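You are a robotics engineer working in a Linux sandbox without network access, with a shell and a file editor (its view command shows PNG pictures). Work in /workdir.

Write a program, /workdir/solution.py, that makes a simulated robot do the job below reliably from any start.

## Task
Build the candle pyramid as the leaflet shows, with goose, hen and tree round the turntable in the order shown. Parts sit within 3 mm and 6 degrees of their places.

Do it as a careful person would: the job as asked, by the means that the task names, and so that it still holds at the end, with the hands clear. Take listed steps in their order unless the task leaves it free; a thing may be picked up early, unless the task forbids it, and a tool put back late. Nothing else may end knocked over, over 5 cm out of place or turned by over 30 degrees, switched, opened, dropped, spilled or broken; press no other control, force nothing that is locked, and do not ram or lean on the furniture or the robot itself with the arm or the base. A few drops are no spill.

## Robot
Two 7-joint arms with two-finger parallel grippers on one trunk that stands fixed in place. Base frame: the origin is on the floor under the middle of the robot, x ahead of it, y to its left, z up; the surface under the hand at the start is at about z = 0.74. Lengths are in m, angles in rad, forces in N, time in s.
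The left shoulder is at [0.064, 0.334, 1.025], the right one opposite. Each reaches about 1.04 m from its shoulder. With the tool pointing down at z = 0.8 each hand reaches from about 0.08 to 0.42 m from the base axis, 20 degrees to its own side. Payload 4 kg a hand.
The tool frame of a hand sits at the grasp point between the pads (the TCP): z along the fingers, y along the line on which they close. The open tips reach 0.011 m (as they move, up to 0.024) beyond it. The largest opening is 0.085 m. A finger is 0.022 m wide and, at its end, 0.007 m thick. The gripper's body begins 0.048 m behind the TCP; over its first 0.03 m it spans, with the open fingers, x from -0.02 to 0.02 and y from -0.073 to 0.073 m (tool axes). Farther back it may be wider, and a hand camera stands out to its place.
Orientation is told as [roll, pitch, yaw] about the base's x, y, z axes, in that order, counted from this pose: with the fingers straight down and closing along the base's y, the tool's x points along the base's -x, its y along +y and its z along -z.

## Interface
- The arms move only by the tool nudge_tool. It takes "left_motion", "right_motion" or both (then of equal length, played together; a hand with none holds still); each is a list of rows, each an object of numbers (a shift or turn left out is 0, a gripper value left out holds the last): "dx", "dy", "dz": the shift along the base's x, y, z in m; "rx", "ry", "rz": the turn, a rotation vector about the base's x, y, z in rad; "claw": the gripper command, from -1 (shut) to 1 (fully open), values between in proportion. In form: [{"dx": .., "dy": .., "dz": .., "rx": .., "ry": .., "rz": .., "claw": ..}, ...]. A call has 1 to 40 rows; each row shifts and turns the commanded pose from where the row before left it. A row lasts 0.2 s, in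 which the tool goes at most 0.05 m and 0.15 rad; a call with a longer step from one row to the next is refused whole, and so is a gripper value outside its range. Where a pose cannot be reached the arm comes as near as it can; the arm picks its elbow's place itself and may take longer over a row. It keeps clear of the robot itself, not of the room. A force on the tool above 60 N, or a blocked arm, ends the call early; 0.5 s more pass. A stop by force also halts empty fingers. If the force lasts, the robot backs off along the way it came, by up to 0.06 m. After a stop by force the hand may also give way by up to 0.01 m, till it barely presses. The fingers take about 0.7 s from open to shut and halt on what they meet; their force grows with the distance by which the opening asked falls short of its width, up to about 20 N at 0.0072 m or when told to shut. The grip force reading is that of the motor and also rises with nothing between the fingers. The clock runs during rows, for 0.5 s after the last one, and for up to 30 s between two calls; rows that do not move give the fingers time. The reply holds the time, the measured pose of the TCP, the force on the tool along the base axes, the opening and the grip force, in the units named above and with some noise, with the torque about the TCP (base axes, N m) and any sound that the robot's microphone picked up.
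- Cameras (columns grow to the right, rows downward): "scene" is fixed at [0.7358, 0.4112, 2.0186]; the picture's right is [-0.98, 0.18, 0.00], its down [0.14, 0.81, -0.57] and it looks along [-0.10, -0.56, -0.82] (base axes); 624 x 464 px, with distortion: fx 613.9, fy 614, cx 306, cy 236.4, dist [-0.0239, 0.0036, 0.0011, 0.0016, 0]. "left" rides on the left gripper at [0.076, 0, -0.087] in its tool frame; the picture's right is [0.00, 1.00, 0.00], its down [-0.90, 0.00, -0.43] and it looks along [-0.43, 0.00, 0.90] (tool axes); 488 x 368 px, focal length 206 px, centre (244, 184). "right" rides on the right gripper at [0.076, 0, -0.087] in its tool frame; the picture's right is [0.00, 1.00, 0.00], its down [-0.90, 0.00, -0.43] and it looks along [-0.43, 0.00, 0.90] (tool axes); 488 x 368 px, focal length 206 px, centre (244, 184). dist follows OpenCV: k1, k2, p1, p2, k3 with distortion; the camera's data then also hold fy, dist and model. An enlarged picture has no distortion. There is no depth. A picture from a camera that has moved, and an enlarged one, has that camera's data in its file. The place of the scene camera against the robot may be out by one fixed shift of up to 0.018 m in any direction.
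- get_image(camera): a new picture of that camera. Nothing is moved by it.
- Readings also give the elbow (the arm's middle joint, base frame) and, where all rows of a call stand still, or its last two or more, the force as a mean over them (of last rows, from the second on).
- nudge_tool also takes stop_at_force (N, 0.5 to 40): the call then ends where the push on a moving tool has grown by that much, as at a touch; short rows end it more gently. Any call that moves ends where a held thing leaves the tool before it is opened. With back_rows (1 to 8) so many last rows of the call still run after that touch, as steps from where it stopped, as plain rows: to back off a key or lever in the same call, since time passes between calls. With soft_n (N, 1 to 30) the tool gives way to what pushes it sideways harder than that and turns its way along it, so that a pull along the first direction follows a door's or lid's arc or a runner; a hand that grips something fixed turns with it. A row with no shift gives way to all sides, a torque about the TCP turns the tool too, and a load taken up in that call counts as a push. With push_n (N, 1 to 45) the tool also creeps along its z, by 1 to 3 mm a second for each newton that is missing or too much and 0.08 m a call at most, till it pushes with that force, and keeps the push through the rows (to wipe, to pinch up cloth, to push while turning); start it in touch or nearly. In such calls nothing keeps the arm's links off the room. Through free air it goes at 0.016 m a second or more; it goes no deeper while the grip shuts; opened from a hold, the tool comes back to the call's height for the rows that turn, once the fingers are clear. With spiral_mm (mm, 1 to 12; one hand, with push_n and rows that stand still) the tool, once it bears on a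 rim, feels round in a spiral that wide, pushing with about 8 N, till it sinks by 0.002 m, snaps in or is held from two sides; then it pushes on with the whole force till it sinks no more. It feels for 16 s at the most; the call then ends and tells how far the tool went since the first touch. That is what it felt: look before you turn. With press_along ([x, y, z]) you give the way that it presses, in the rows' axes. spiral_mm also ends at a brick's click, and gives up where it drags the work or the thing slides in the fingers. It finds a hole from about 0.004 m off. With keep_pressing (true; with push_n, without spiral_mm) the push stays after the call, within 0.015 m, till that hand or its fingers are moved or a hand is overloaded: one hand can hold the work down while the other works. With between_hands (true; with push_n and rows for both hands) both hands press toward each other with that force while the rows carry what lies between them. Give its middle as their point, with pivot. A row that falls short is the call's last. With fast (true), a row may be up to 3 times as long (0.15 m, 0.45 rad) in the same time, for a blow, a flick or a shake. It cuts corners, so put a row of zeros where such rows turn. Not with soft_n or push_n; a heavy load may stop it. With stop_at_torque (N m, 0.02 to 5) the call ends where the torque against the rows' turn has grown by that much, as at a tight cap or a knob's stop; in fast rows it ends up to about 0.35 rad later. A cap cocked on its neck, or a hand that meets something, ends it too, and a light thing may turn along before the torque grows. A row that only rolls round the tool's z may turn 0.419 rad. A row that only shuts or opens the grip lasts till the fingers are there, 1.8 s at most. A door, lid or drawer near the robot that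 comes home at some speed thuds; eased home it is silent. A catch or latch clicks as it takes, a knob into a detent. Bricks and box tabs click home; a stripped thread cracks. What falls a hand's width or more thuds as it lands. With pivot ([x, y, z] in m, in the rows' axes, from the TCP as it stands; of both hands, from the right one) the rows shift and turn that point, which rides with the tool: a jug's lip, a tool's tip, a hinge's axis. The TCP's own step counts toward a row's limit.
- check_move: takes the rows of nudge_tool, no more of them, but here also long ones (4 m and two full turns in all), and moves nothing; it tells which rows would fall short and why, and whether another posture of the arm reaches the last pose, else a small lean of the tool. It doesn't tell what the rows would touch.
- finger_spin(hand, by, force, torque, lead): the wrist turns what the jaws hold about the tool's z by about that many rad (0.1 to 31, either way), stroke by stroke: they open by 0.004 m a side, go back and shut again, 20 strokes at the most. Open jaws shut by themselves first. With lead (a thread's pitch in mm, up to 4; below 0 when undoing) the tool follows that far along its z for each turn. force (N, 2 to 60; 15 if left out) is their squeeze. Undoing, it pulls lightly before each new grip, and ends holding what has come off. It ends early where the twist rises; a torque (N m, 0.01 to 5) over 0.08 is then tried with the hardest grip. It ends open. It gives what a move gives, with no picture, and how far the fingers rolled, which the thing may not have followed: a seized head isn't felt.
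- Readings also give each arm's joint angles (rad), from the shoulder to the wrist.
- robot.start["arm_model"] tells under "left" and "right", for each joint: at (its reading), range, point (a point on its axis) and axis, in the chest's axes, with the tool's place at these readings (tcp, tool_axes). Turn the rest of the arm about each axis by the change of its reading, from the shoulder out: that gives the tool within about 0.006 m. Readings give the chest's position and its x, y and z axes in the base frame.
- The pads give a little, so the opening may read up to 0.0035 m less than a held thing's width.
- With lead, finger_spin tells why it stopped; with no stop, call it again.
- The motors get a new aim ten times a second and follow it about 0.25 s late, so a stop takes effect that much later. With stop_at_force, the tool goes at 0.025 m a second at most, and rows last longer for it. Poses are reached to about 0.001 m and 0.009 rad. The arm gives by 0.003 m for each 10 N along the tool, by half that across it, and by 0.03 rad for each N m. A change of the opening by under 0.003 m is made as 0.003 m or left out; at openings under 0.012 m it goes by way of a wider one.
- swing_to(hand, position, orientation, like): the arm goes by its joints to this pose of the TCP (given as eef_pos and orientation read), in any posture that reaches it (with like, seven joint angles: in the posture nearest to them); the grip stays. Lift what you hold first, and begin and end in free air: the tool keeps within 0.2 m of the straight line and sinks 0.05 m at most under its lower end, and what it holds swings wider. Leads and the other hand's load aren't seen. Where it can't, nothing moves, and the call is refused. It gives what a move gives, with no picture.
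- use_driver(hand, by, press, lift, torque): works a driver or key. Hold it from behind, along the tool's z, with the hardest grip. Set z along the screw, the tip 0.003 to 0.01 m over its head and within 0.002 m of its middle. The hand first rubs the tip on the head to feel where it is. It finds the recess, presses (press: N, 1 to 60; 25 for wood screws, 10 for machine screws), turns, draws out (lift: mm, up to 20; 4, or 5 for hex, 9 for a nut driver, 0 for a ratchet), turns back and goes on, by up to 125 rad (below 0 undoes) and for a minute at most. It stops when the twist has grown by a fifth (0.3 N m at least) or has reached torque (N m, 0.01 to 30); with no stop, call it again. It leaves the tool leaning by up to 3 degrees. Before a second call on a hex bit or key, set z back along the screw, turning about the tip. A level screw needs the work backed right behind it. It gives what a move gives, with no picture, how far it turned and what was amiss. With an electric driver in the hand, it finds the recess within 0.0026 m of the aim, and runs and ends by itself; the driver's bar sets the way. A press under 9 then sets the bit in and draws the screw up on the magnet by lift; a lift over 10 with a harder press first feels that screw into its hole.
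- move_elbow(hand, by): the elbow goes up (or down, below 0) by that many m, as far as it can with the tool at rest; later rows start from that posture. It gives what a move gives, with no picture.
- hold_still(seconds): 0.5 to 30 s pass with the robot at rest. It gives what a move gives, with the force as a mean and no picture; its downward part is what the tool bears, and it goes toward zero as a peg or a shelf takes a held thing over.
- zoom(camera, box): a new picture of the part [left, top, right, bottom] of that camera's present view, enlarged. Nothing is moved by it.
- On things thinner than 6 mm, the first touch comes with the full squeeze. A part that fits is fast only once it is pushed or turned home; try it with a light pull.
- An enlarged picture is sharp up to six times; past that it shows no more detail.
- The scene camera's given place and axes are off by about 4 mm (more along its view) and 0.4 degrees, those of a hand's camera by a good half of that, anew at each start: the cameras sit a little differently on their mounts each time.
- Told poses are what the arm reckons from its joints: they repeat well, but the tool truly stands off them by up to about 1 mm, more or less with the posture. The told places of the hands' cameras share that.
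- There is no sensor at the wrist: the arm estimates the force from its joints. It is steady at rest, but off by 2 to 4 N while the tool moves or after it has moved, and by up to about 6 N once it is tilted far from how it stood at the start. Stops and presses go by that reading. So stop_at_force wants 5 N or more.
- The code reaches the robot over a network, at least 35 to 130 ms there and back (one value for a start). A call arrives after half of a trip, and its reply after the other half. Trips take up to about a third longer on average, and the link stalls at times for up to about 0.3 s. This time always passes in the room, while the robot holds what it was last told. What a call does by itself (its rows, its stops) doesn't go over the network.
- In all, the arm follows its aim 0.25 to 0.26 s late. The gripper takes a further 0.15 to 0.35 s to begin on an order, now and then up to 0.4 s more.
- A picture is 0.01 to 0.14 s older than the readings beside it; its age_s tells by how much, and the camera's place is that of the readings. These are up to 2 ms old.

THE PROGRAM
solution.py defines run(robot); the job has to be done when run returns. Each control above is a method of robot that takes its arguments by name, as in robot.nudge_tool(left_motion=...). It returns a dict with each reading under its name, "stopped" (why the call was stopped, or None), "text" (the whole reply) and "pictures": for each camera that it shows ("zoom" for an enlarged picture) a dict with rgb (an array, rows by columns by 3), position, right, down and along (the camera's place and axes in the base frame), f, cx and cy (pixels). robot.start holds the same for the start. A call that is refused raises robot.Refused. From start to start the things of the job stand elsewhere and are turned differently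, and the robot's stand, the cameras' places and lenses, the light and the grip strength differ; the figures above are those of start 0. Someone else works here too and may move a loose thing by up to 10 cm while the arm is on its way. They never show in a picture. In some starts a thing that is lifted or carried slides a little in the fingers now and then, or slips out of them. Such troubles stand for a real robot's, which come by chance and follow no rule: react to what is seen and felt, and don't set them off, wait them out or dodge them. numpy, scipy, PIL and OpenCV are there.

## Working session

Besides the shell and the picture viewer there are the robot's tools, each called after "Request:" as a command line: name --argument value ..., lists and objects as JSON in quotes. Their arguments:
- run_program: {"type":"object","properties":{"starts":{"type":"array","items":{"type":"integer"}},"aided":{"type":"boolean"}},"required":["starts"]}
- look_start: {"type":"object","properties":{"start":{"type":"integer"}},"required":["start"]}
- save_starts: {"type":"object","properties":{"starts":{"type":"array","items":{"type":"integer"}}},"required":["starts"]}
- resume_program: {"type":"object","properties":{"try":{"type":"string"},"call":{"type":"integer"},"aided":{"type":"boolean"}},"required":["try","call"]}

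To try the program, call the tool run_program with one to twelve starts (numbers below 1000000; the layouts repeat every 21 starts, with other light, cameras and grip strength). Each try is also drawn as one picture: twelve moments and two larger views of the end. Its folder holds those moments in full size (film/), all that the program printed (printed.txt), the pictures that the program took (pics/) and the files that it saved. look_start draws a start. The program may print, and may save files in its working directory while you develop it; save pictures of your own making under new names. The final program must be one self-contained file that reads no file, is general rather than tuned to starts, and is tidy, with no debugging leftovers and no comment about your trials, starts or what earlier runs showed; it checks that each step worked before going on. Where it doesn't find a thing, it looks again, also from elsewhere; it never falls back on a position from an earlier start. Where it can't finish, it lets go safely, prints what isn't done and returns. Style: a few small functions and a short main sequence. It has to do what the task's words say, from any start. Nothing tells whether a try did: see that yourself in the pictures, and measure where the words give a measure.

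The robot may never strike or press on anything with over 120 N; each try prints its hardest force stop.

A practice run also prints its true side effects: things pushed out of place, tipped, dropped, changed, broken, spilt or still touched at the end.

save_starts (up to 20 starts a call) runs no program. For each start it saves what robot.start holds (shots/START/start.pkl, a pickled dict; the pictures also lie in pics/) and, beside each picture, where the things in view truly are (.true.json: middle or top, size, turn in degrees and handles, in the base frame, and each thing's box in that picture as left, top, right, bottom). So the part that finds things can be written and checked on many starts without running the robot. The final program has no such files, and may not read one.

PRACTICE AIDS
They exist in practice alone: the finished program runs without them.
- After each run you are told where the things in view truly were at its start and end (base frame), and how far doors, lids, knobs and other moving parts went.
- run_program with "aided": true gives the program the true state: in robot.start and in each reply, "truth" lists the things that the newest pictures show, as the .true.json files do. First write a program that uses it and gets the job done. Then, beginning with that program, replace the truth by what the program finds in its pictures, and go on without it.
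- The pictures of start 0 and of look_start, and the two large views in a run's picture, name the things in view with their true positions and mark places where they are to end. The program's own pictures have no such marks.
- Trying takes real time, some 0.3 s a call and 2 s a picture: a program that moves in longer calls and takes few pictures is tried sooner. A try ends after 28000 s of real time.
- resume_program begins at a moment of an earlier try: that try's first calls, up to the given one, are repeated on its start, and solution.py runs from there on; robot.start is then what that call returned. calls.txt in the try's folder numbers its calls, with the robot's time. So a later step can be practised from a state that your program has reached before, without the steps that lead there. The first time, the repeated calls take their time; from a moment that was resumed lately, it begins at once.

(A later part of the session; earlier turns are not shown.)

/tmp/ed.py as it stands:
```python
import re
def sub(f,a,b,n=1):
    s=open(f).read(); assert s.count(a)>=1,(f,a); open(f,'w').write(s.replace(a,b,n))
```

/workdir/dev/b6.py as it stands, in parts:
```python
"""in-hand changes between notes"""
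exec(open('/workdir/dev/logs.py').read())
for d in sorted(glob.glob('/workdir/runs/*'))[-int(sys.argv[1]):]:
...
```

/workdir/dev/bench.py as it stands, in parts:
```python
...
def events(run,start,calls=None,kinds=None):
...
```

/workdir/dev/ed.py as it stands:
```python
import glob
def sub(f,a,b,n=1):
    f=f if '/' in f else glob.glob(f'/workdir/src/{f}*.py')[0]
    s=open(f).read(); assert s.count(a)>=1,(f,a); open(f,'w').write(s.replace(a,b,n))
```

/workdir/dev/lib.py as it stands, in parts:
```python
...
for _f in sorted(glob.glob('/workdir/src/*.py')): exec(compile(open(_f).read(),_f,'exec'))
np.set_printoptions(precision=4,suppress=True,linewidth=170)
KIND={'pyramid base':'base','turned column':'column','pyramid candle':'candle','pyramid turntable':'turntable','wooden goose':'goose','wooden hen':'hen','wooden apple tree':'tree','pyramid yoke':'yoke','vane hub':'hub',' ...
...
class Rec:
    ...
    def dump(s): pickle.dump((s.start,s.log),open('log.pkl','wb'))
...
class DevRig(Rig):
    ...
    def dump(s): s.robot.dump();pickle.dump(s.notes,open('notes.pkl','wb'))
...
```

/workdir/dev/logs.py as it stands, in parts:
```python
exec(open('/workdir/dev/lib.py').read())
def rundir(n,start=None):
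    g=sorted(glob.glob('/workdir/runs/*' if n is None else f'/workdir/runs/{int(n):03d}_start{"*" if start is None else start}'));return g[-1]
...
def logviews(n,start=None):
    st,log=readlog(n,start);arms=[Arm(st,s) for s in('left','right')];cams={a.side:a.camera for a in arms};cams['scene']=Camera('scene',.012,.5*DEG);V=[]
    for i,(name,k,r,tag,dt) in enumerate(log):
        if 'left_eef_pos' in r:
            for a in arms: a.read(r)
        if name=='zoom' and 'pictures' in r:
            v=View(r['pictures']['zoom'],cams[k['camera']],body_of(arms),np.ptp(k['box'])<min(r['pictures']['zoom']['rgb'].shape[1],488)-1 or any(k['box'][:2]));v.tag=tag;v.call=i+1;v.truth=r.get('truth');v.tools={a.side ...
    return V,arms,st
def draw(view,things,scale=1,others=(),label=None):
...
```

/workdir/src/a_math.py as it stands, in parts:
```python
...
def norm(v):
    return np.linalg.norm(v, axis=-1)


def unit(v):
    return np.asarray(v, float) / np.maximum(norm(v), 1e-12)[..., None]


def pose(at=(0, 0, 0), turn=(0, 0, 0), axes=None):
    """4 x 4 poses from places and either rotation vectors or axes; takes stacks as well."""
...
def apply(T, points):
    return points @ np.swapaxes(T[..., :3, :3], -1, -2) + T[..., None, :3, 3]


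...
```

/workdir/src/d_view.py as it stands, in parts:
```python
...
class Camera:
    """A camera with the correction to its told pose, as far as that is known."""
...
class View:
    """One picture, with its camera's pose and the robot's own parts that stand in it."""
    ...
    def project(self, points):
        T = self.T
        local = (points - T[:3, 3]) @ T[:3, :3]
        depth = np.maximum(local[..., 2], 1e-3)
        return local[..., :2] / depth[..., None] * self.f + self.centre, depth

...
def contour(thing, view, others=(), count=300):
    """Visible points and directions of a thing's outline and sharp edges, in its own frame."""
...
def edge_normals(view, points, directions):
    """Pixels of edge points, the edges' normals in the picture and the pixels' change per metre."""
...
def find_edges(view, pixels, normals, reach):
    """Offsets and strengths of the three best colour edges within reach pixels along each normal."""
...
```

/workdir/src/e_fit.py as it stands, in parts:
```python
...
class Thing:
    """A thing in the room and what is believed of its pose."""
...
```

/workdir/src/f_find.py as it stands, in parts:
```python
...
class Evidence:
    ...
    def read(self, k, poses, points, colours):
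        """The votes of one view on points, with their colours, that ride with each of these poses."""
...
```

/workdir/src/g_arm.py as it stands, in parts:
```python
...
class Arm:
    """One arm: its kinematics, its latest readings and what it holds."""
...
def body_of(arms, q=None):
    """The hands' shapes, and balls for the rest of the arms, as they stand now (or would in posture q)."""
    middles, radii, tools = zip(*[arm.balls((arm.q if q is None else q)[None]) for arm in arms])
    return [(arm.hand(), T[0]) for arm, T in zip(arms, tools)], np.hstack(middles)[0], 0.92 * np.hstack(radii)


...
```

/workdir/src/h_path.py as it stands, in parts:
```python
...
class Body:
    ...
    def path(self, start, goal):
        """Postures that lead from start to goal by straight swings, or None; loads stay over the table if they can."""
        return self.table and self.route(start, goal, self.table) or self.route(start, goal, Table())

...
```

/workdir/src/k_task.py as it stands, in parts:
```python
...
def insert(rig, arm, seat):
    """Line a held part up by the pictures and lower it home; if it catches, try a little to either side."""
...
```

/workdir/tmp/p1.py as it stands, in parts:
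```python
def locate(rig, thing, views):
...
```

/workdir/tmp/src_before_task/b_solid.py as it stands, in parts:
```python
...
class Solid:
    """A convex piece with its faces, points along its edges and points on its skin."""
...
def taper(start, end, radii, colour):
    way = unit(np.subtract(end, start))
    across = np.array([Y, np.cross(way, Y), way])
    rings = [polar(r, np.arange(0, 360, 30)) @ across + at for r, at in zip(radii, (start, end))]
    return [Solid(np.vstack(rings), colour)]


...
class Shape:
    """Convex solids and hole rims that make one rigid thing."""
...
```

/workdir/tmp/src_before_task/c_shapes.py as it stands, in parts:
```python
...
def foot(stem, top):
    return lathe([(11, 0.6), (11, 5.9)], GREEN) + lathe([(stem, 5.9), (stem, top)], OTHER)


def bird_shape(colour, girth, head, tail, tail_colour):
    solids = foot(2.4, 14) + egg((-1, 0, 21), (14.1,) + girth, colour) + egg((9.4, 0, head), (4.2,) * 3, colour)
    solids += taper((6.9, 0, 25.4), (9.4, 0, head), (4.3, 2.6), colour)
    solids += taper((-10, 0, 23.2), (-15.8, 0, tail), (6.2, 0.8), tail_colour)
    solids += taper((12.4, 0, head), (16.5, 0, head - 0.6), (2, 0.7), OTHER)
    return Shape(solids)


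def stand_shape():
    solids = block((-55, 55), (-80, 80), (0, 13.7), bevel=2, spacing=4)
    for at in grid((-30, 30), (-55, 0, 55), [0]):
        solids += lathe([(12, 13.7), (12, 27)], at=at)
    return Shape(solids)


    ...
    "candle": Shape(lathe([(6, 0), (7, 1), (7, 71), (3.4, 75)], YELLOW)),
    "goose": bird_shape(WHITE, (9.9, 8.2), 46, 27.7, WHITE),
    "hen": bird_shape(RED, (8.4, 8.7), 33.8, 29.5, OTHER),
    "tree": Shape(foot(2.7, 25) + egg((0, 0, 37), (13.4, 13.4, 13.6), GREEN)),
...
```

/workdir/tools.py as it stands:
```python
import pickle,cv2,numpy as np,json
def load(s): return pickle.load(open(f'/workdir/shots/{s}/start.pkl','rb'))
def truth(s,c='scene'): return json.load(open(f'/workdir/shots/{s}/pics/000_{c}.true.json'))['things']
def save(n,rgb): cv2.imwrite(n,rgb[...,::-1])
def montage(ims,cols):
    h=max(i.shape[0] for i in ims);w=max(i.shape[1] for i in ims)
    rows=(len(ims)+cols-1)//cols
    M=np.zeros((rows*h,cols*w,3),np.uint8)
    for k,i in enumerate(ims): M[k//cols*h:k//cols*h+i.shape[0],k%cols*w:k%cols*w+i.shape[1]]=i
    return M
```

```bash
cd /workdir; sed -n 1,129p src/b_solid.py
```

```text
# ---------------------------------------------------------------- solids (drawn in mm, kept in m)

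WOOD, RED, GREEN, YELLOW, WHITE, BARE, OTHER = range(7)


class Solid:
    """A convex piece with its faces, points along its edges and points on its skin."""

    def __init__(self, corners, colour=WOOD, spacing=2.5):
        hull = ConvexHull(np.asarray(corners, float) * MM)
        points, normals = hull.points, hull.equations[:, :3]
        self.colour, self.corners = colour, points[hull.vertices]
        self.planes = np.unique(hull.equations.round(7), axis=0)
        self.middle = (points.min(0) + points.max(0)) / 2
        self.radius = norm(points - self.middle).max()
        a, k = np.nonzero(hull.neighbors > np.arange(len(normals))[:, None])
        b = hull.neighbors[a, k]
        bend = (normals[a] * normals[b]).sum(1)
        a, b, k, bend = (v[bend < 0.99999] for v in (a, b, k, bend))
        ends = [points[hull.simplices[a, (k + j) % 3]] for j in (1, 2)]
        self.edges = edge_points(*ends, normals[a], normals[b], bend < np.cos(35 * DEG))
        self.skin = skin_points(points[hull.simplices], normals, spacing * MM)


def edge_points(start, end, left, right, sharp):
    """Rows of place, direction, both face normals, sharpness and length, about every 2 mm."""
    count = np.ceil(norm(end - start) / (2 * MM)).astype(int)
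    i = np.repeat(np.arange(len(count)), count)
    along = (np.arange(len(i)) - (np.cumsum(count) - count)[i] + 0.5) / count[i]
    run = (end - start)[i]
    return np.c_[start[i] + run * along[:, None], unit(run), left[i], right[i], sharp[i], norm(run) / count[i]]


def skin_points(triangles, normals, spacing):
    """Rows of place and normal, spread evenly over the triangles."""
    rng = np.random.default_rng(0)
    area = norm(np.cross(triangles[:, 1] - triangles[:, 0], triangles[:, 2] - triangles[:, 0])) / 2
    i = rng.choice(len(area), int(8 * area.sum() / spacing ** 2) + 8, p=area / area.sum())
    points = (rng.dirichlet([1, 1, 1], len(i))[..., None] * triangles[i]).sum(1)
    keep = np.unique(np.round(points / spacing), axis=0, return_index=True)[1]
    return np.c_[points, normals[i]][keep]


def lathe(profile, colour=WOOD, at=(0, 0, 0), sides=24, spacing=2.5):
    """Convex pieces of a turned shape; the profile lists (radius, height) from the bottom up."""
    pieces, run = [], list(profile[:2])
    for point in list(profile[2:]) + [None]:
        (r0, z0), (r1, z1) = run[-2:]
        if point is None or (r1 - r0) * (point[1] - z1) < (z1 - z0) * (point[0] - r1) - 1e-9:
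            if run[-1][1] > run[0][1]:
                rings = [polar(r, np.arange(sides) * 360 / sides, z) for r, z in run]
                pieces.append(Solid(np.vstack(rings) + at, colour, spacing))
            run = run[-1:]
        run.append(point)
    return pieces


def block(xs, ys, zs, colour=WOOD, bevel=0.0, place=np.eye(4), spacing=2.5):
    """A box between these bounds, its edges rounded by bevel."""
    low, high = np.array([xs, ys, zs], float).T
    signs = grid(*[(-1, 1)] * 3)
    rounding = unit(np.r_[np.eye(3), list(itertools.permutations([0, 1, 3 ** 0.5]))]) * bevel
    corners = (low + high) / 2 + signs[:, None] * ((high - low) / 2 - bevel + rounding)
    return [Solid(apply(place, corners.reshape(-1, 3)), colour, spacing)]


def egg(middle, radii, colour, pitch=0):
    ball = np.vstack([polar(np.cos(a), np.arange(0, 360, 22.5), np.sin(a)) for a in np.arange(-90, 91, 22.5) * DEG])
    return [Solid(apply(pose(middle, Y * pitch * DEG), ball * radii), colour)]


def taper(start, end, radii, colour):
    way = unit(np.subtract(end, start))
    across = np.array([Y, np.cross(way, Y), way])
    rings = [polar(r, np.arange(0, 360, 30)) @ across + at for r, at in zip(radii, (start, end))]
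    return [Solid(np.vstack(rings), colour)]


def rim(corners, facing=1):
    """The edge of a hole in a face that looks up (or down)."""
    start = np.asarray(corners, float) * MM
    normals = np.tile(facing * Z, (len(start), 1))
    return edge_points(start, np.roll(start, 1, 0), normals, normals, np.ones(len(start)))


def round_rim(radius, z, at=(0, 0, 0), facing=1):
    return rim(polar(radius, np.arange(0, 360, 15), z) + at, facing)


class Shape:
    """Convex solids and hole rims that make one rigid thing."""

    def __init__(self, solids, rims=()):
        self.solids = solids
        self.corners, self.rims = np.vstack([s.corners for s in solids]), np.vstack([np.empty((0, 14)), *rims])
        self.hull = self.corners[ConvexHull(self.corners).vertices]
        self.middle = (self.corners.min(0) + self.corners.max(0)) / 2
        self.radius = norm(self.corners - self.middle).max()
        edges = np.vstack([s.edges for s in solids] + [self.rims])
        self.edges = edges[~self.contains(edges[:, :3])]
        skin = np.vstack([np.c_[s.skin, np.tile([s.colour, k], (len(s.skin), 1))] for k, s in enumerate(solids)])
        if rims:
            near = self.rims[cKDTree(self.rims[:, :3]).query(skin[:, :3])[1]]
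            inward = skin[:, :3] - near[:, :3]
            skin[(abs(inward[:, 2]) < 0.1 * MM) & (np.cross(inward, near[:, 3:6])[:, 2] > 0), 6] = OTHER
        self.skin = skin[~self.contains(skin[:, :3] + 0.2 * MM * skin[:, 3:6])]

    def contains(self, points):
        inside = np.zeros(len(points), bool)
        for s in self.solids:
            near = np.nonzero(norm(points - s.middle) < s.radius)[0]
            inside[near] |= (points[near] @ s.planes[:, :3].T + s.planes[:, 3]).max(1) < -0.05 * MM
        return inside

    def hides(self, points, eye):
        """Which points, given like the eye in the shape's own frame, lie behind it."""
        hidden = np.zeros(len(points), bool)
        reach, rays = norm(points - eye), unit(points - eye)
        for s in self.solids:
            nearest = eye + rays * np.clip(rays @ (s.middle - eye), 0, reach)[:, None]
            i = np.nonzero((norm(nearest - s.middle) < s.radius) & ~hidden)[0]
            if len(i):
                slope = rays[i] @ s.planes[:, :3].T + 1e-12
                cut = -(s.planes[:, :3] @ eye + s.planes[:, 3] + 0.1 * MM) / slope
                enter = np.where(slope < 0, cut, 0).max(1)
                hidden[i] = np.maximum(enter, 0) < np.minimum(np.where(slope > 0, cut, 9).min(1), reach[i])
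        return hidden
```

```bash
cd /workdir; export OPENBLAS_NUM_THREADS=1; cat > dev/b7.py <<'EOF'
exec(open('/workdir/dev/bench.py').read())
ims=[]
for run,start,calls in eval(sys.argv[1]):
  for rig,thing,seat,views,call,old in events(run,start,calls):
    locate(rig,thing,views);print(call,thing.kind,thing.match)
    for v in views[:3]:
        c=v.project(apply(thing.T,thing.shape.middle[None]))[0][0];r=int(thing.shape.radius*1.25*v.f/v.project(thing.T[:3,3])[1]);s=300/(2*r)
        im=draw(v,[thing],s,rig.things);im=np.pad(im,((300,300),(300,300),(0,0)));x,y=(c*s).astype(int)+150
        ims.append(im[y:y+300,x:x+300])
while len(ims)%5: ims.append(ims[0]*0)
cv2.imwrite('/workdir/tmp/v.png',np.vstack([np.hstack(ims[i:i+5]) for i in range(0,len(ims),5)])[...,::-1])
EOF
python3 dev/b7.py "[(16,16,[126,156]),(16,44,[131,165])]"
```

```text
126 goose 0.6071428571428571
156 hen 0.672316384180791
131 goose 0.6795580110497238
165 hen 0.7189189189189189
```

View /workdir/tmp/v.png

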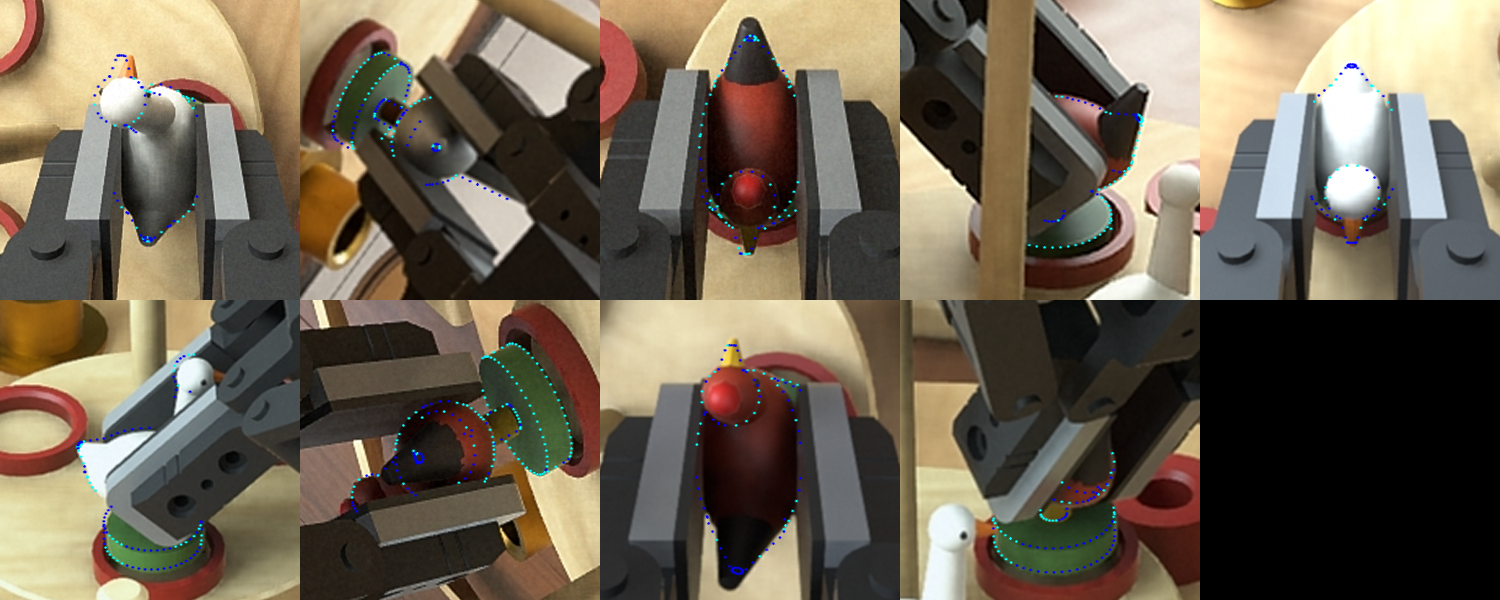

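```bash
cd /workdir; export OPENBLAS_NUM_THREADS=1; cat > dev/b8.py <<'EOF'
"""collect views of free birds -> tmp/birds.pkl"""
exec(open('/workdir/dev/logs.py').read())
out=[]
for run,start in [(14,2),(14,3),(14,4),(15,22),(15,26),(15,44),(16,11),(16,16),(16,44)]:
    V,_,st=logviews(run,start);N=pickle.load(open(rundir(run,start)+'/notes.pkl','rb'))
    for i,n in enumerate(N):
        w=n['line'].split();k=w[4].split('(')[0] if len(w)>4 else ''
        if w[3]!='locate' or k not in('hen','goose') or any(h[0] for h in n['hands']) or float(w[4].split('(')[1][:-1])<.58: continue
        m=N[i+1];W=[(a,T) for a,T in m['things']]
        vs=[]
        for j in n['views']:
            v=V[j];v.camera.fix=m['fix'][v.camera.name];T=v.T
            vs.append((dict(rgb=v.rgb,position=T[:3,3],right=T[:3,0],down=T[:3,1],along=T[:3,2],f=v.f,cx=v.centre[0]+PIXEL_ORIGIN,cy=v.centre[1]+PIXEL_ORIGIN),v.tools,v.camera.name))
        out.append((k,W,vs,(run,start,w[0])))
pickle.dump(out,open('/workdir/tmp/birds.pkl','wb'));print(len(out))
EOF
timeout 500 python3 dev/b8.py; grep -n "def body_of" -A12 src/g_arm.py
cat > dev/b9.py <<'EOF'
exec(open('/workdir/dev/lib.py').read().replace("np.set_p","np.set_p"));exec(open('/workdir/dev/logs.py').read())
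st=load(0);AR=[Arm(st,s) for s in('left','right')];EV=[]
for k,W,vs,tag in pickle.load(open('/workdir/tmp/birds.pkl','rb')):
    W=[Thing(*t) for t in W];t=next(t for t in W if t.kind==k);views=[]
    for p,tools,name in vs:
        for a in AR: a.T,a.q,a.opening=tools[a.side]
        views.append(View(p,Camera(name,1,1),body_of(AR),True))
    EV.append((t,[o for o in W if o is not t and norm(gap(o.T,t.T)[:3])<.2],views))
def sheet(kind,n=10):
    C=[]
    for t,o,views in EV:
        if t.kind!=kind: continue
        fit([t],views,[LOOSE],o,2*MM)
        for v in views:
            d=unit(apply(inv(t.T),v.T[None,:3,3])[0]);r=t.shape.radius*v.f/v.project(t.T[:3,3])[1];e=contour(t,v,o)
            C.append((len(e)*min(r,80)*(1+abs(d[1])),t,o,v))
    ims=[]
    for _,t,o,v in sorted(C,key=lambda c:-c[0])[:n]:
        c=v.project(apply(t.T,t.shape.middle[None]))[0][0];r=int(t.shape.radius*1.05*v.f/v.project(t.T[:3,3])[1]);s=300/(2*r)
        im=draw(v,[t],s,o);im=np.pad(im,((300,300),(300,300),(0,0)));x,y=(c*s).astype(int)+150
        ims.append(im[y:y+300,x:x+300])
    return np.vstack([np.hstack(ims[i:i+5]) for i in range(0,len(ims),5)])
if sys.argv[1:]==['show']: cv2.imwrite('/workdir/tmp/v.png',np.vstack([sheet('hen',5),sheet('goose',5)])[...,::-1]);print([(k,np.mean([t.match for t,_,_ in EV if t.kind==k])) for k in('hen','goose')])
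EOF
timeout 200 python3 dev/b9.py show
```

```text
45
164:def body_of(arms, q=None):
165-    """The hands' shapes, and balls for the rest of the arms, as they stand now (or would in posture q)."""
166-    middles, radii, tools = zip(*[arm.balls((arm.q if q is None else q)[None]) for arm in arms])
167-    return [(arm.hand(), T[0]) for arm, T in zip(arms, tools)], np.hstack(middles)[0], 0.92 * np.hstack(radii)
168-
169-
170-def zyz(R, way):
171-    return np.stack([np.arctan2(way * R[..., 1, 2], way * R[..., 0, 2]), way * np.arccos(np.clip(R[..., 2, 2], -1, 1)),
172-                     np.arctan2(way * R[..., 2, 1], -way * R[..., 2, 0])], -1)
[('hen', np.float64(0.770104394394922)), ('goose', np.float64(0.6901771117172749))]
```

View /workdir/tmp/v.png

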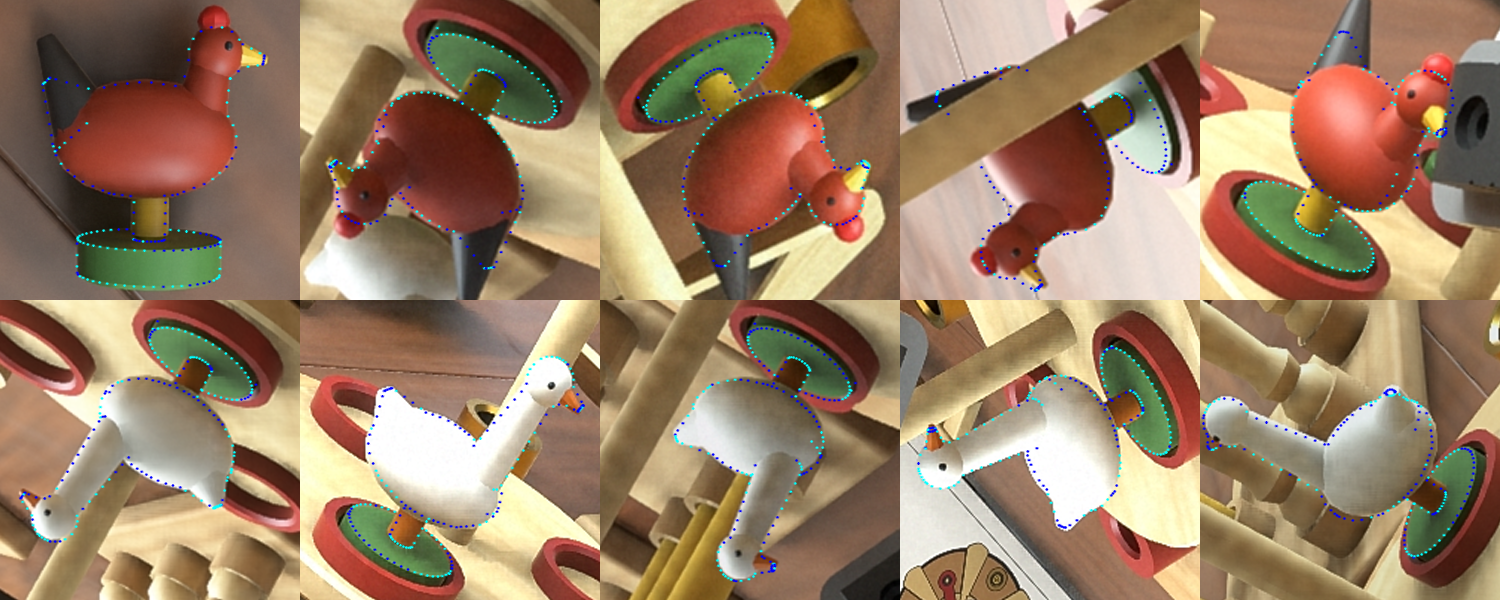

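```bash
cd /workdir; export OPENBLAS_NUM_THREADS=1; cat > dev/b10.py <<'EOF'
exec(open('/workdir/dev/b9.py').read())
kind=sys.argv[1]
P=dict(stem=2.6,bx=-1,bz=21,rx=14.1,ry=8.4,rz=8.7,hx=9.4,hz=33.8,hr=4.2,nx=6.9,n0=4.0,n1=2.8,tx=-10,t0=5.5,ex=-16,ez=36,t1=1.6,k0=1.9,kx=16.8,kz=33.2,k1=.7,cx=8.6,cz=39,cr=2.3)
if kind=='goose': P.update(ry=9.9,rz=8.4,hz=46,n0=3.8,n1=2.9,t0=6,ex=-15.8,ez=27.7,t1=.8,kz=45.2,kx=17.5);[P.pop(k) for k in('cx','cz','cr')]
def make(p):
    p=types.SimpleNamespace(**p);c=RED if kind=='hen' else WHITE
    s=foot(p.stem,14)+egg((p.bx,0,p.bz),(p.rx,p.ry,p.rz),c)+egg((p.hx,0,p.hz),(p.hr,)*3,c)+taper((p.nx,0,25),(p.hx,0,p.hz),(p.n0,p.n1),c)
    s+=taper((p.tx,0,23),(p.ex,0,p.ez),(p.t0,p.t1),c)+taper((p.hx+3,0,p.hz),(p.kx,0,p.kz),(p.k0,p.k1),OTHER)
    if kind=='hen': s+=egg((p.cx,0,p.cz),(p.cr,)*3,c)
    return Shape(s)
E=[e for e in EV if e[0].kind==kind]
def setshape(p):
    sh=make(p)
    for t,_,_ in E: t.shape=sh
VS=[(t,o,v) for t,o,views in E for v in views if v.f/v.project(t.T[:3,3])[1]>1400 and len(contour(t,v,o))>80]
print(len(VS));VS=VS[:24]
# one pose for each view, so that the cameras' errors do not count
VS=[(Thing(kind,t.T),o,v) for t,o,v in VS];E=[(t,o,[v]) for t,o,v in VS]
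def value(p,w):
    setshape(p);tot=[]
    for t,o,v in VS:
        e=contour(t,v,o,200);px,n,pull=edge_normals(v,apply(t.T,e[:,:3]),e[:,3:]@t.T[:3,:3].T);k=np.median(norm(pull))*MM
        off,s=find_edges(v,px,n,max(3,1.5*k));tot.append((np.exp(-(off/k/w)**2)*s/(s+.04)).max(1).mean())
    return np.mean(tot)
for step,w in((.6,.6),(.4,.5),(.3,.4),(.2,.35),(.15,.3)):
    setshape(P)
    for t,o,v in VS: fit([t],[v],[LOOSE*.3],o,1.5*MM)
    best=value(P,w)
    for k in P:
        for d in(step,-step):
            moved_=False
            while P[k]+d>.4 or k in('bx','tx','ex'):
                q=dict(P);q[k]+=d;x=value(q,w)
                if x<=best+1e-4: break
                best,P,moved_=x,q,True
            if moved_: break
    print(round(best,3),{k:round(v,1) for k,v in P.items()},flush=True)
EOF
(timeout 560 python3 dev/b10.py hen > tmp/o1.txt 2>&1 & timeout 560 python3 dev/b10.py goose > tmp/o2.txt 2>&1; wait); tail -n 3 tmp/o1.txt tmp/o2.txt; head -n 2 tmp/o1.txt tmp/o2.txt | cut -c1-30
```

```text
==> tmp/o1.txt <==
0.633 {'stem': 2.3, 'bx': -1, 'bz': 21, 'rx': 13.7, 'ry': 8.4, 'rz': 9.1, 'hx': 9.4, 'hz': 34.2, 'hr': 4.2, 'nx': 6.9, 'n0': 4.0, 'n1': 2.8, 'tx': -9.8, 't0': 4.9, 'ex': -16, 'ez': 36, 't1': 1.6, 'k0': 1.9, 'kx': 16.4, 'kz': 33.2, 'k1': 0.7, 'cx': 8.9, 'cz': 38.6, 'cr': 2.3}
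0.62 {'stem': 2.3, 'bx': -1, 'bz': 21, 'rx': 13.7, 'ry': 8.4, 'rz': 8.9, 'hx': 9.4, 'hz': 34.2, 'hr': 4.0, 'nx': 6.7, 'n0': 4.0, 'n1': 3.0, 'tx': -10.0, 't0': 4.9, 'ex': -16, 'ez': 36, 't1': 1.6, 'k0': 1.9, 'kx': 16.4, 'kz': 33.2, 'k1': 0.7, 'cx': 8.9, 'cz': 38.6, 'cr': 2.3}
0.598 {'stem': 2.3, 'bx': -1, 'bz': 21, 'rx': 13.7, 'ry': 8.4, 'rz': 8.9, 'hx': 9.4, 'hz': 34.2, 'hr': 4.0, 'nx': 6.7, 'n0': 4.0, 'n1': 2.7, 'tx': -10.0, 't0': 4.9, 'ex': -15.8, 'ez': 35.9, 't1': 1.6, 'k0': 2.0, 'kx': 16.4, 'kz': 33.2, 'k1': 0.7, 'cx': 8.9, 'cz': 38.6, 'cr': 2.3}

==> tmp/o2.txt <==
0.641 {'stem': 2.2, 'bx': -1, 'bz': 21, 'rx': 14.2, 'ry': 8.7, 'rz': 9.0, 'hx': 9.4, 'hz': 46, 'hr': 4.2, 'nx': 6.9, 'n0': 4.0, 'n1': 2.9, 'tx': -9.8, 't0': 6, 'ex': -16.4, 'ez': 27.7, 't1': 0.8, 'k0': 1.6, 'kx': 16.9, 'kz': 45.0, 'k1': 0.7}
0.626 {'stem': 2.2, 'bx': -1, 'bz': 21, 'rx': 14.2, 'ry': 8.7, 'rz': 9.0, 'hx': 9.4, 'hz': 46, 'hr': 4.2, 'nx': 6.9, 'n0': 4.0, 'n1': 2.9, 'tx': -10.0, 't0': 6, 'ex': -16.4, 'ez': 27.7, 't1': 0.8, 'k0': 1.6, 'kx': 16.9, 'kz': 45.0, 'k1': 0.7}
0.609 {'stem': 2.1, 'bx': -1, 'bz': 21, 'rx': 14.2, 'ry': 8.6, 'rz': 9.0, 'hx': 9.4, 'hz': 46, 'hr': 4.2, 'nx': 6.9, 'n0': 4.0, 'n1': 3.0, 'tx': -10.0, 't0': 6, 'ex': -16.4, 'ez': 27.7, 't1': 0.8, 'k0': 1.6, 'kx': 16.9, 'kz': 45.0, 'k1': 0.7}
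==> tmp/o1.txt <==
50
0.665 {'stem': 2.6, 'bx': -1, 

==> tmp/o2.txt <==
53
0.65 {'stem': 2.6, 'bx': -1, '
```

```bash
cd /workdir; export OPENBLAS_NUM_THREADS=1; python3 - <<'EOF'
import sys,re;sys.path.insert(0,'dev')
from ed import sub
s=open('src/c_shapes.py').read()
a=s.index('def bird_shape');b=s.index('def stand_shape')
s=s[:a]+'''def bird_shape(colour, head, features):
    solids = foot(2.3, 14) + egg((-1, 0, 21), (14, 8.5, 9), colour) + egg((9.4, 0, head), 4.1, colour)
    solids += taper((6.8, 0, 25), (9.4, 0, head), (4, 2.9), colour)
    solids += taper((12.4, 0, head), (16.6, 0, head - 1), (1.8, 0.7), OTHER)
    return Shape(solids + features)


'''+s[b:]
open('src/c_shapes.py','w').write(s)
sub('c_shapes','''bird_shape(WHITE, (9.9, 8.2), 46, 27.7, WHITE)''','''bird_shape(WHITE, 46, taper((-10, 0, 23), (-16.4, 0, 27.7), (6, 0.8), WHITE))''')
sub('c_shapes','''bird_shape(RED, (8.4, 8.7), 33.8, 29.5, OTHER)''','''bird_shape(RED, 34.2, taper((-10, 0, 23), (-16, 0, 36), (4.9, 1.6), OTHER) + egg((8.9, 0, 38.6), 2.3, RED))''')
sub('b_solid','def egg(middle, radii, colour, pitch=0):','def egg(middle, radii, colour):')
sub('b_solid','[Solid(apply(pose(middle, Y * pitch * DEG), ball * radii), colour)]','[Solid(ball * radii + middle, colour)]')
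EOF
timeout 200 python3 dev/b9.py show; cat src/i_grasp.py
```

```text
[('hen', np.float64(0.8697757110293611)), ('goose', np.float64(0.842484993670797))]


# ---------------------------------------------------------------- ways to hold the parts

def holds(point, width, tilts, cost=0.0, bites=(10,), across=Y, up=Z):
    """Grasps at a point of a part: they close along across and come from up, tilted about across.

    The bite is how far the finger tips reach past the point. Rows are tool pose, width and cost.
    """
    rows = []
    for tilt, side, bite in itertools.product(tilts, (1, -1), bites):
        y, z = side * unit(across), -pose(turn=unit(across) * tilt * DEG)[:3, :3] @ unit(up)
        tool = pose(np.multiply(point, MM) - z * (finger_tip(width * MM) - bite * MM),
                    axes=np.array([np.cross(y, z), y, z]).T)
        rows.append((tool, width * MM, cost + 0.06 * max(0, 7 - bite)))
    return rows


def nips(point, width, tilts, cost=0.0, depth=8, across=Y, up=Z):
    """Like holds, for a flat piece with this point on its top: the pads' lowest corner goes so deep down its sides."""
    rows, up = [], unit(up)
    pad = grid(np.linspace(-11, 11, 23) * MM, [0], finger_tip(width * MM) - np.arange(30) * MM)
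    for tool, *rest in holds(point, width, tilts, cost, (7,), across, up):
        offsets = apply(tool, pad) - np.multiply(point, MM)
        top = (offsets @ up).min() + depth * MM
        patch = offsets[offsets @ up < top].mean(0)
        rows.append((pose((patch @ up - top) * up - patch) @ tool, *rest))
    return rows


def rolled(degrees):
    """Closing line and way in of a grasp that is rolled about the part's x."""
    R = pose(turn=X * degrees * DEG)[:3, :3]
    return dict(across=R @ Y, up=R @ Z)


def tilts(low, high):
    return range(low, high + 1, 15)


def bird_holds(width, height):
    rows = holds((0, 0, 3), 22, tilts(90, 180), 1.5, (4,), X, Z) + holds((0, 0, 3), 22, tilts(-180, -90), 1.5, (4,), X, Z)
    for roll in (0, 12, -12, 22, -22, 32, -32, 45, -45, 65, -65, 90, -90):
        girth = 2 * np.hypot(width * np.cos(roll * DEG), height * np.sin(roll * DEG))
        for x in (-1, -7):
            rows += holds((x, 0, 21), girth, tilts(-60, 60), 0.008 * abs(roll) - 0.03 * x, (6,), **rolled(roll))
    return rows


def vane_holds():
    rows = nips((14, 0, 0), 10.2, tilts(-45, 0), 1, up=-Z)
    rows += nips((14, 0, 10.5), 10.2, tilts(-60, 60), 0, 7.8) + nips((19, 0, 10.5), 10.2, tilts(-60, 60), 0.1, 7)
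    for roll, x in itertools.product((90, -90), (17.5, 20)):
        rows += nips((x, -5.1 * np.sign(roll), 5.25), 10.5, tilts(-60, 60), 0.6, **rolled(roll))
    for point, up in (((0, -4.6, -13.5), (0, -0.9, 0.44)), ((0, -3.9, -13.5), -Y), ((0, 3.9, -13.5), Y)):
        rows += nips(point, 7.8, tilts(-60, 60), 0.8, 6.5, X, up)
    rows += holds((0, 0, -14), 7.8, tilts(90, 270), 1, (6,))
    for x, cost in ((55, 1.4), (88, 1.8)):
        rows += holds((x, 0, 5), 2.5, range(0, 360, 20), cost, (8,), **rolled(BLADE_ROLL + 90))
    return rows


def awkward_vane_holds():
    """Shallow, far-out and cornerwise grasps, good enough to fetch a vane from where no other will do."""
    rows = []
    for roll, askew in itertools.product(range(0, 360, 90), (0, 32, 45, 58)):
        way, width = rolled(roll + askew), 8.35 * (np.cos(askew * DEG) + np.sin(askew * DEG)) + 2
        for x, depth in ((17, width / 2 + 3.5), (12, width / 2 + 3.5)) if askew else ((1, 7), (7, 5.5), (14, 5), (21, 5.5)):
            rows += nips(way["up"] * width / 2 + (x, 0, 5.25), width, tilts(-60, 60), 2 + bool(askew), depth, **way)
    for angle, side, z in itertools.product(range(0, 360, 15), (-7, 7), (-10, -14)):
        aside = pose(turn=X * angle * DEG)[:3, 1]
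        rows += holds(z * Z + side * aside, 7.8, [angle], 2.5, (3.5,), X)
    return rows


def yoke_holds():
    rows = []
    for y, cost in ((34, 0), (44, 0.2)):
        rows += nips((0, y, 12), 18, tilts(-75, 75), cost, 9, X) + nips((0, y, 0), 18, tilts(-75, 75), cost, 9, X, -Z)
    for across in polar(1, range(-75, 76, 15)):
        rows += nips((0, SOCKET_CIRCLE, 12), 29.8, tilts(-60, 60), 1, 9, across)
    return rows


def grasp_rows(kind):
    """A kind's grasps, and how many times a turn about its z repeats them."""
    if kind == "turntable":
        return sum((holds((0, 0, z), 8, tilts(0, 135), c) for z, c in ((70, 0), (105, 0.1), (148, 0.3))), []), 24
    if kind == "column":
        return (holds((0, 0, 64), 15.4, tilts(45, 135)) + holds((0, 0, 114.7), 19, tilts(0, 120), 0.3)
                + holds((0, 0, 14.5), 19, tilts(60, 180), 1)), 24
    if kind == "candle":
        return sum((holds((0, 0, z), 14, tilts(0, 180), c) for z, c in ((14, 0.5), (42, 0), (61, 0.1))), []), 24
    if kind == "yoke":
        return yoke_holds(), 3
    if kind == "hub":
        knob = holds((0, 0, 42), 15.8, tilts(0, 105), 0, (6, 11)) + nips((0, 0, 47.5), 15.8, tilts(0, 75), 1, 6.3)
        return knob + holds((0, 0, 17), 62, tilts(0, 180), 0.6, (7,)), 24
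    if kind == "tree":
        crown = [holds((0, 0, 37), 26.8, tilts(0, 105), 0.008 * abs(r), (7,), **rolled(r)) for r in (0, 25, -25)]
        return sum(crown, []) + holds((0, 0, 3), 22, tilts(90, 180), 1.5, (4,)), 24
    if kind == "vane":
        return vane_holds(), 1
    return bird_holds(*{"goose": (8.4, 8.2), "hen": (8.4, 8.7)}[kind]), 1


@functools.cache
def grasps_of(kind, awkward=False):
    """Tool poses in the part's frame, widths and costs of the grasps that suit it, and their symmetry."""
    rows, repeats = grasp_rows(kind)
    rows += awkward_vane_holds() if awkward and kind == "vane" else []
    skin = SHAPES[kind].skin[:, :3]
    space = Space(-1, [skin])

    def suits(tool, width, _):
        local, tip = apply(inv(tool), skin), finger_tip(width)
        between = (abs(local - (tip - 0.019) * Z) < [0.011, width / 2 + GRIP_PLAY, 0.019]).all(1)
        points, radii = hand_points(whole_mm(width + GRIP_PLAY))
        return (between.any() and abs(local[between, 1]).max() < width / 2 + (1.7 if kind == "goose" else 0.7) * MM
                and space.clearance(apply(backed(tool), points), radii).min() > GRIP_ROOM)

    tools, widths, costs = map(np.array, zip(*[row for row in rows if suits(*row)]))
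    return tools, widths, costs, yawed(np.arange(repeats) * 2 * np.pi / repeats)


def backed(tool, shares=(0, 0.15, 0.35, 0.65, 1)):
    return tool @ pose(np.outer(shares, -STAND_OFF * Z))


class Access:
    """What it costs an arm to get at tool poses (a row of them for each grasp) and to lift from there.

    The costs start out hopeful; settle checks the best pose of one row in full.
    """

    def __init__(self, arm, space, tools, widths, lift, costs=0.0, rooms=GRIP_ROOM):
        self.arm, self.space, self.tools, self.widths, self.lift = arm, space, tools, widths, lift
        self.cost, self.posture, self.rooms = np.full(tools.shape[:2], np.inf), {}, np.broadcast_to(rooms, len(tools))
        free = norm(tools[..., :3, 3] - arm.lengths[2] * tools[..., :3, 2] - arm.shoulder) < arm.lengths[:2].sum()
        free[free] = space.clearance(apply(tools[free], WRIST_BALLS[:, :3]), WRIST_BALLS[:, 3], 0.004) > 0.003
        for k in np.nonzero(free.any(1))[0]:
            points, radii = (v[::23] for v in hand_points(whole_mm(widths[k] + GRIP_PLAY)))
            free[k, free[k]] = space.clearance(apply(tools[k, free[k]], points), radii, 0.003) > self.rooms[k]
        if free.any():
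            self.cost[free] = self.postures(tools[free])[1].min(1)
        self.cost += costs

    def postures(self, tools):
        q, cost = self.arm.postures(tools)
        return q, cost + 0.12 * abs(q - self.arm.q).max(-1)

    def settle(self, k):
        """Check the best pose of row k; returns whether that had been done before."""
        m = self.cost[k].argmin()
        if (k, m) in self.posture:
            return True
        tool, (points, radii) = self.tools[k, m], hand_points(whole_mm(self.widths[k] + GRIP_PLAY))
        way = np.vstack([backed(tool), pose(np.outer((0.15, 0.4, 0.7, 1), self.lift)) @ tool])
        caught = self.space.between_fingers(tool, self.widths[k], 0.7 * self.rooms[k])
        room = 0 if caught else self.space.clearance(apply(way, points), radii, 0.01).min()
        (q,), (cost,) = self.postures(tool[None])
        for j in np.argsort(cost)[:3] if room > self.rooms[k] else ():
            postures, ok = self.arm.follow(q[j], way[[0, 4, 8]])
            balls = self.arm.balls(postures)[:2]
            if (np.isfinite(cost[j]) and ok.all() and self.space.clearance(*balls).min() > 0.006
                    and self.arm.mount_room(*balls).min() > TRAVEL_ROOM):
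                self.cost[k, m] += cost[j] - cost.min() + 60 * (0.01 - room) + np.maximum(0.3 - postures[:, 3], 0).sum()
                self.posture[k, m] = postures
                return False
        self.cost[k, m] = np.inf
        return False

    def cheapest(self):
        """The row with the cheapest pose that holds up when checked in full, or None."""
        while np.isfinite(self.cost).any():
            if self.settle(k := self.cost.min(1).argmin()):
                return k
        return None

    def best(self, k):
        """Index, tool pose and postures (at the part, backed off, lifted) of row k's best pose."""
        m = self.cost[k].argmin()
        return m, self.tools[k, m], self.posture[k, m]


class Choice:
    """The cheapest of several Accesses, grasp by grasp."""

    def __init__(self, options):
        self.options, self.cost = options, np.stack([option.cost.min(1) for option in options], 1)

    def settle(self, k):
        option = self.options[n := self.cost[k].argmin()]
        done, self.cost[k, n] = option.settle(k), option.cost[k].min()
        return done

    def best(self, k):
        return (n := self.cost[k].argmin()), *self.options[n].best(k)


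class Holding:
    """Stands in for an Access where the part is in the hand already, by the last of the grasps."""

    def __init__(self, count):
        self.cost = np.where(np.arange(count) == count - 1, 0, np.inf)[:, None]

    def settle(self, _):
        return True


class Exchange:
    """What it costs to pass a part from each grasp to each other one, checked in full as it is asked for."""

    def __init__(self, tools, widths, turns):
        self.tools, self.widths, self.turns, self.checked = tools, widths, turns, {}
        self.takers = turns @ tools[:, None]
        balls = np.vstack([WRIST_BALLS[[0, 2, 4]], [[0, 0, -0.07, 0.03], [0, 0, -0.02, 0.02], [0, 0, 0.012, 0.011]]])
        places = apply(self.takers, balls[:, :3])
        self.cost = np.empty((len(tools),) + self.takers.shape[:2])
        for k, tool in enumerate(tools):
            room = (norm(places[:, :, None] - apply(tool, balls[:, :3])[:, None]) - balls[:, 3] - balls[:, 3:]).min((2, 3))
            facing = self.takers[..., :3, 2] @ tool[:3, 2]
            self.cost[k] = np.where((room > 0) & (facing < 0.4), 0.4 * (1 + facing) + 25 * np.maximum(0.03 - room, 0), np.inf)

    def settle(self, k, j):
        m = self.cost[k, j].argmin()
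        if (k, j, m) in self.checked:
            return True
        (giver, pad), (taker, radii) = (hand_points(whole_mm(self.widths[i] + GRIP_PLAY)) for i in (k, j))
        wrist = (WRIST_BALLS[:, None, :3] + WRIST_BALLS[:, 3, None, None] * BALL[:100]).reshape(-1, 3)
        space = Space(-1, [apply(backed(self.tools[k], (0, 0.4, 1)), np.vstack([giver, wrist])).reshape(-1, 3)])
        way = backed(self.takers[j, m], (0, 0.4, 1))
        room = min(space.clearance(apply(way, taker), radii).min(),
                   space.clearance(apply(way, WRIST_BALLS[:, :3]), WRIST_BALLS[:, 3]).min())
        self.cost[k, j, m] += 30 * (0.03 - room) if room > HANDS_ROOM else np.inf
        self.checked[k, j, m] = True
        return False


def cheapest_chain(first, last, costs, exchange, passes):
    """The grasps, one after the other, that take a part from first to last with so many passes; and their cost."""
    for _ in range(2500):
        totals, steps = [first.cost.min(1) + costs], exchange.cost.min(2) + costs if passes else None
        for _ in range(passes):
            totals.append((totals[-1][:, None] + steps).min(0))
        end = totals[-1] + last.cost.min(1)
        chain = [end.argmin()]
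        if np.isinf(end[chain[0]]):
            break
        for total in totals[-2::-1]:
            chain.insert(0, (total + steps[:, chain[0]]).argmin())
        if first.settle(chain[0]) and last.settle(chain[-1]) and all(map(exchange.settle, chain, chain[1:]) if passes else ()):
            return end.min(), chain
    return np.inf, None
```

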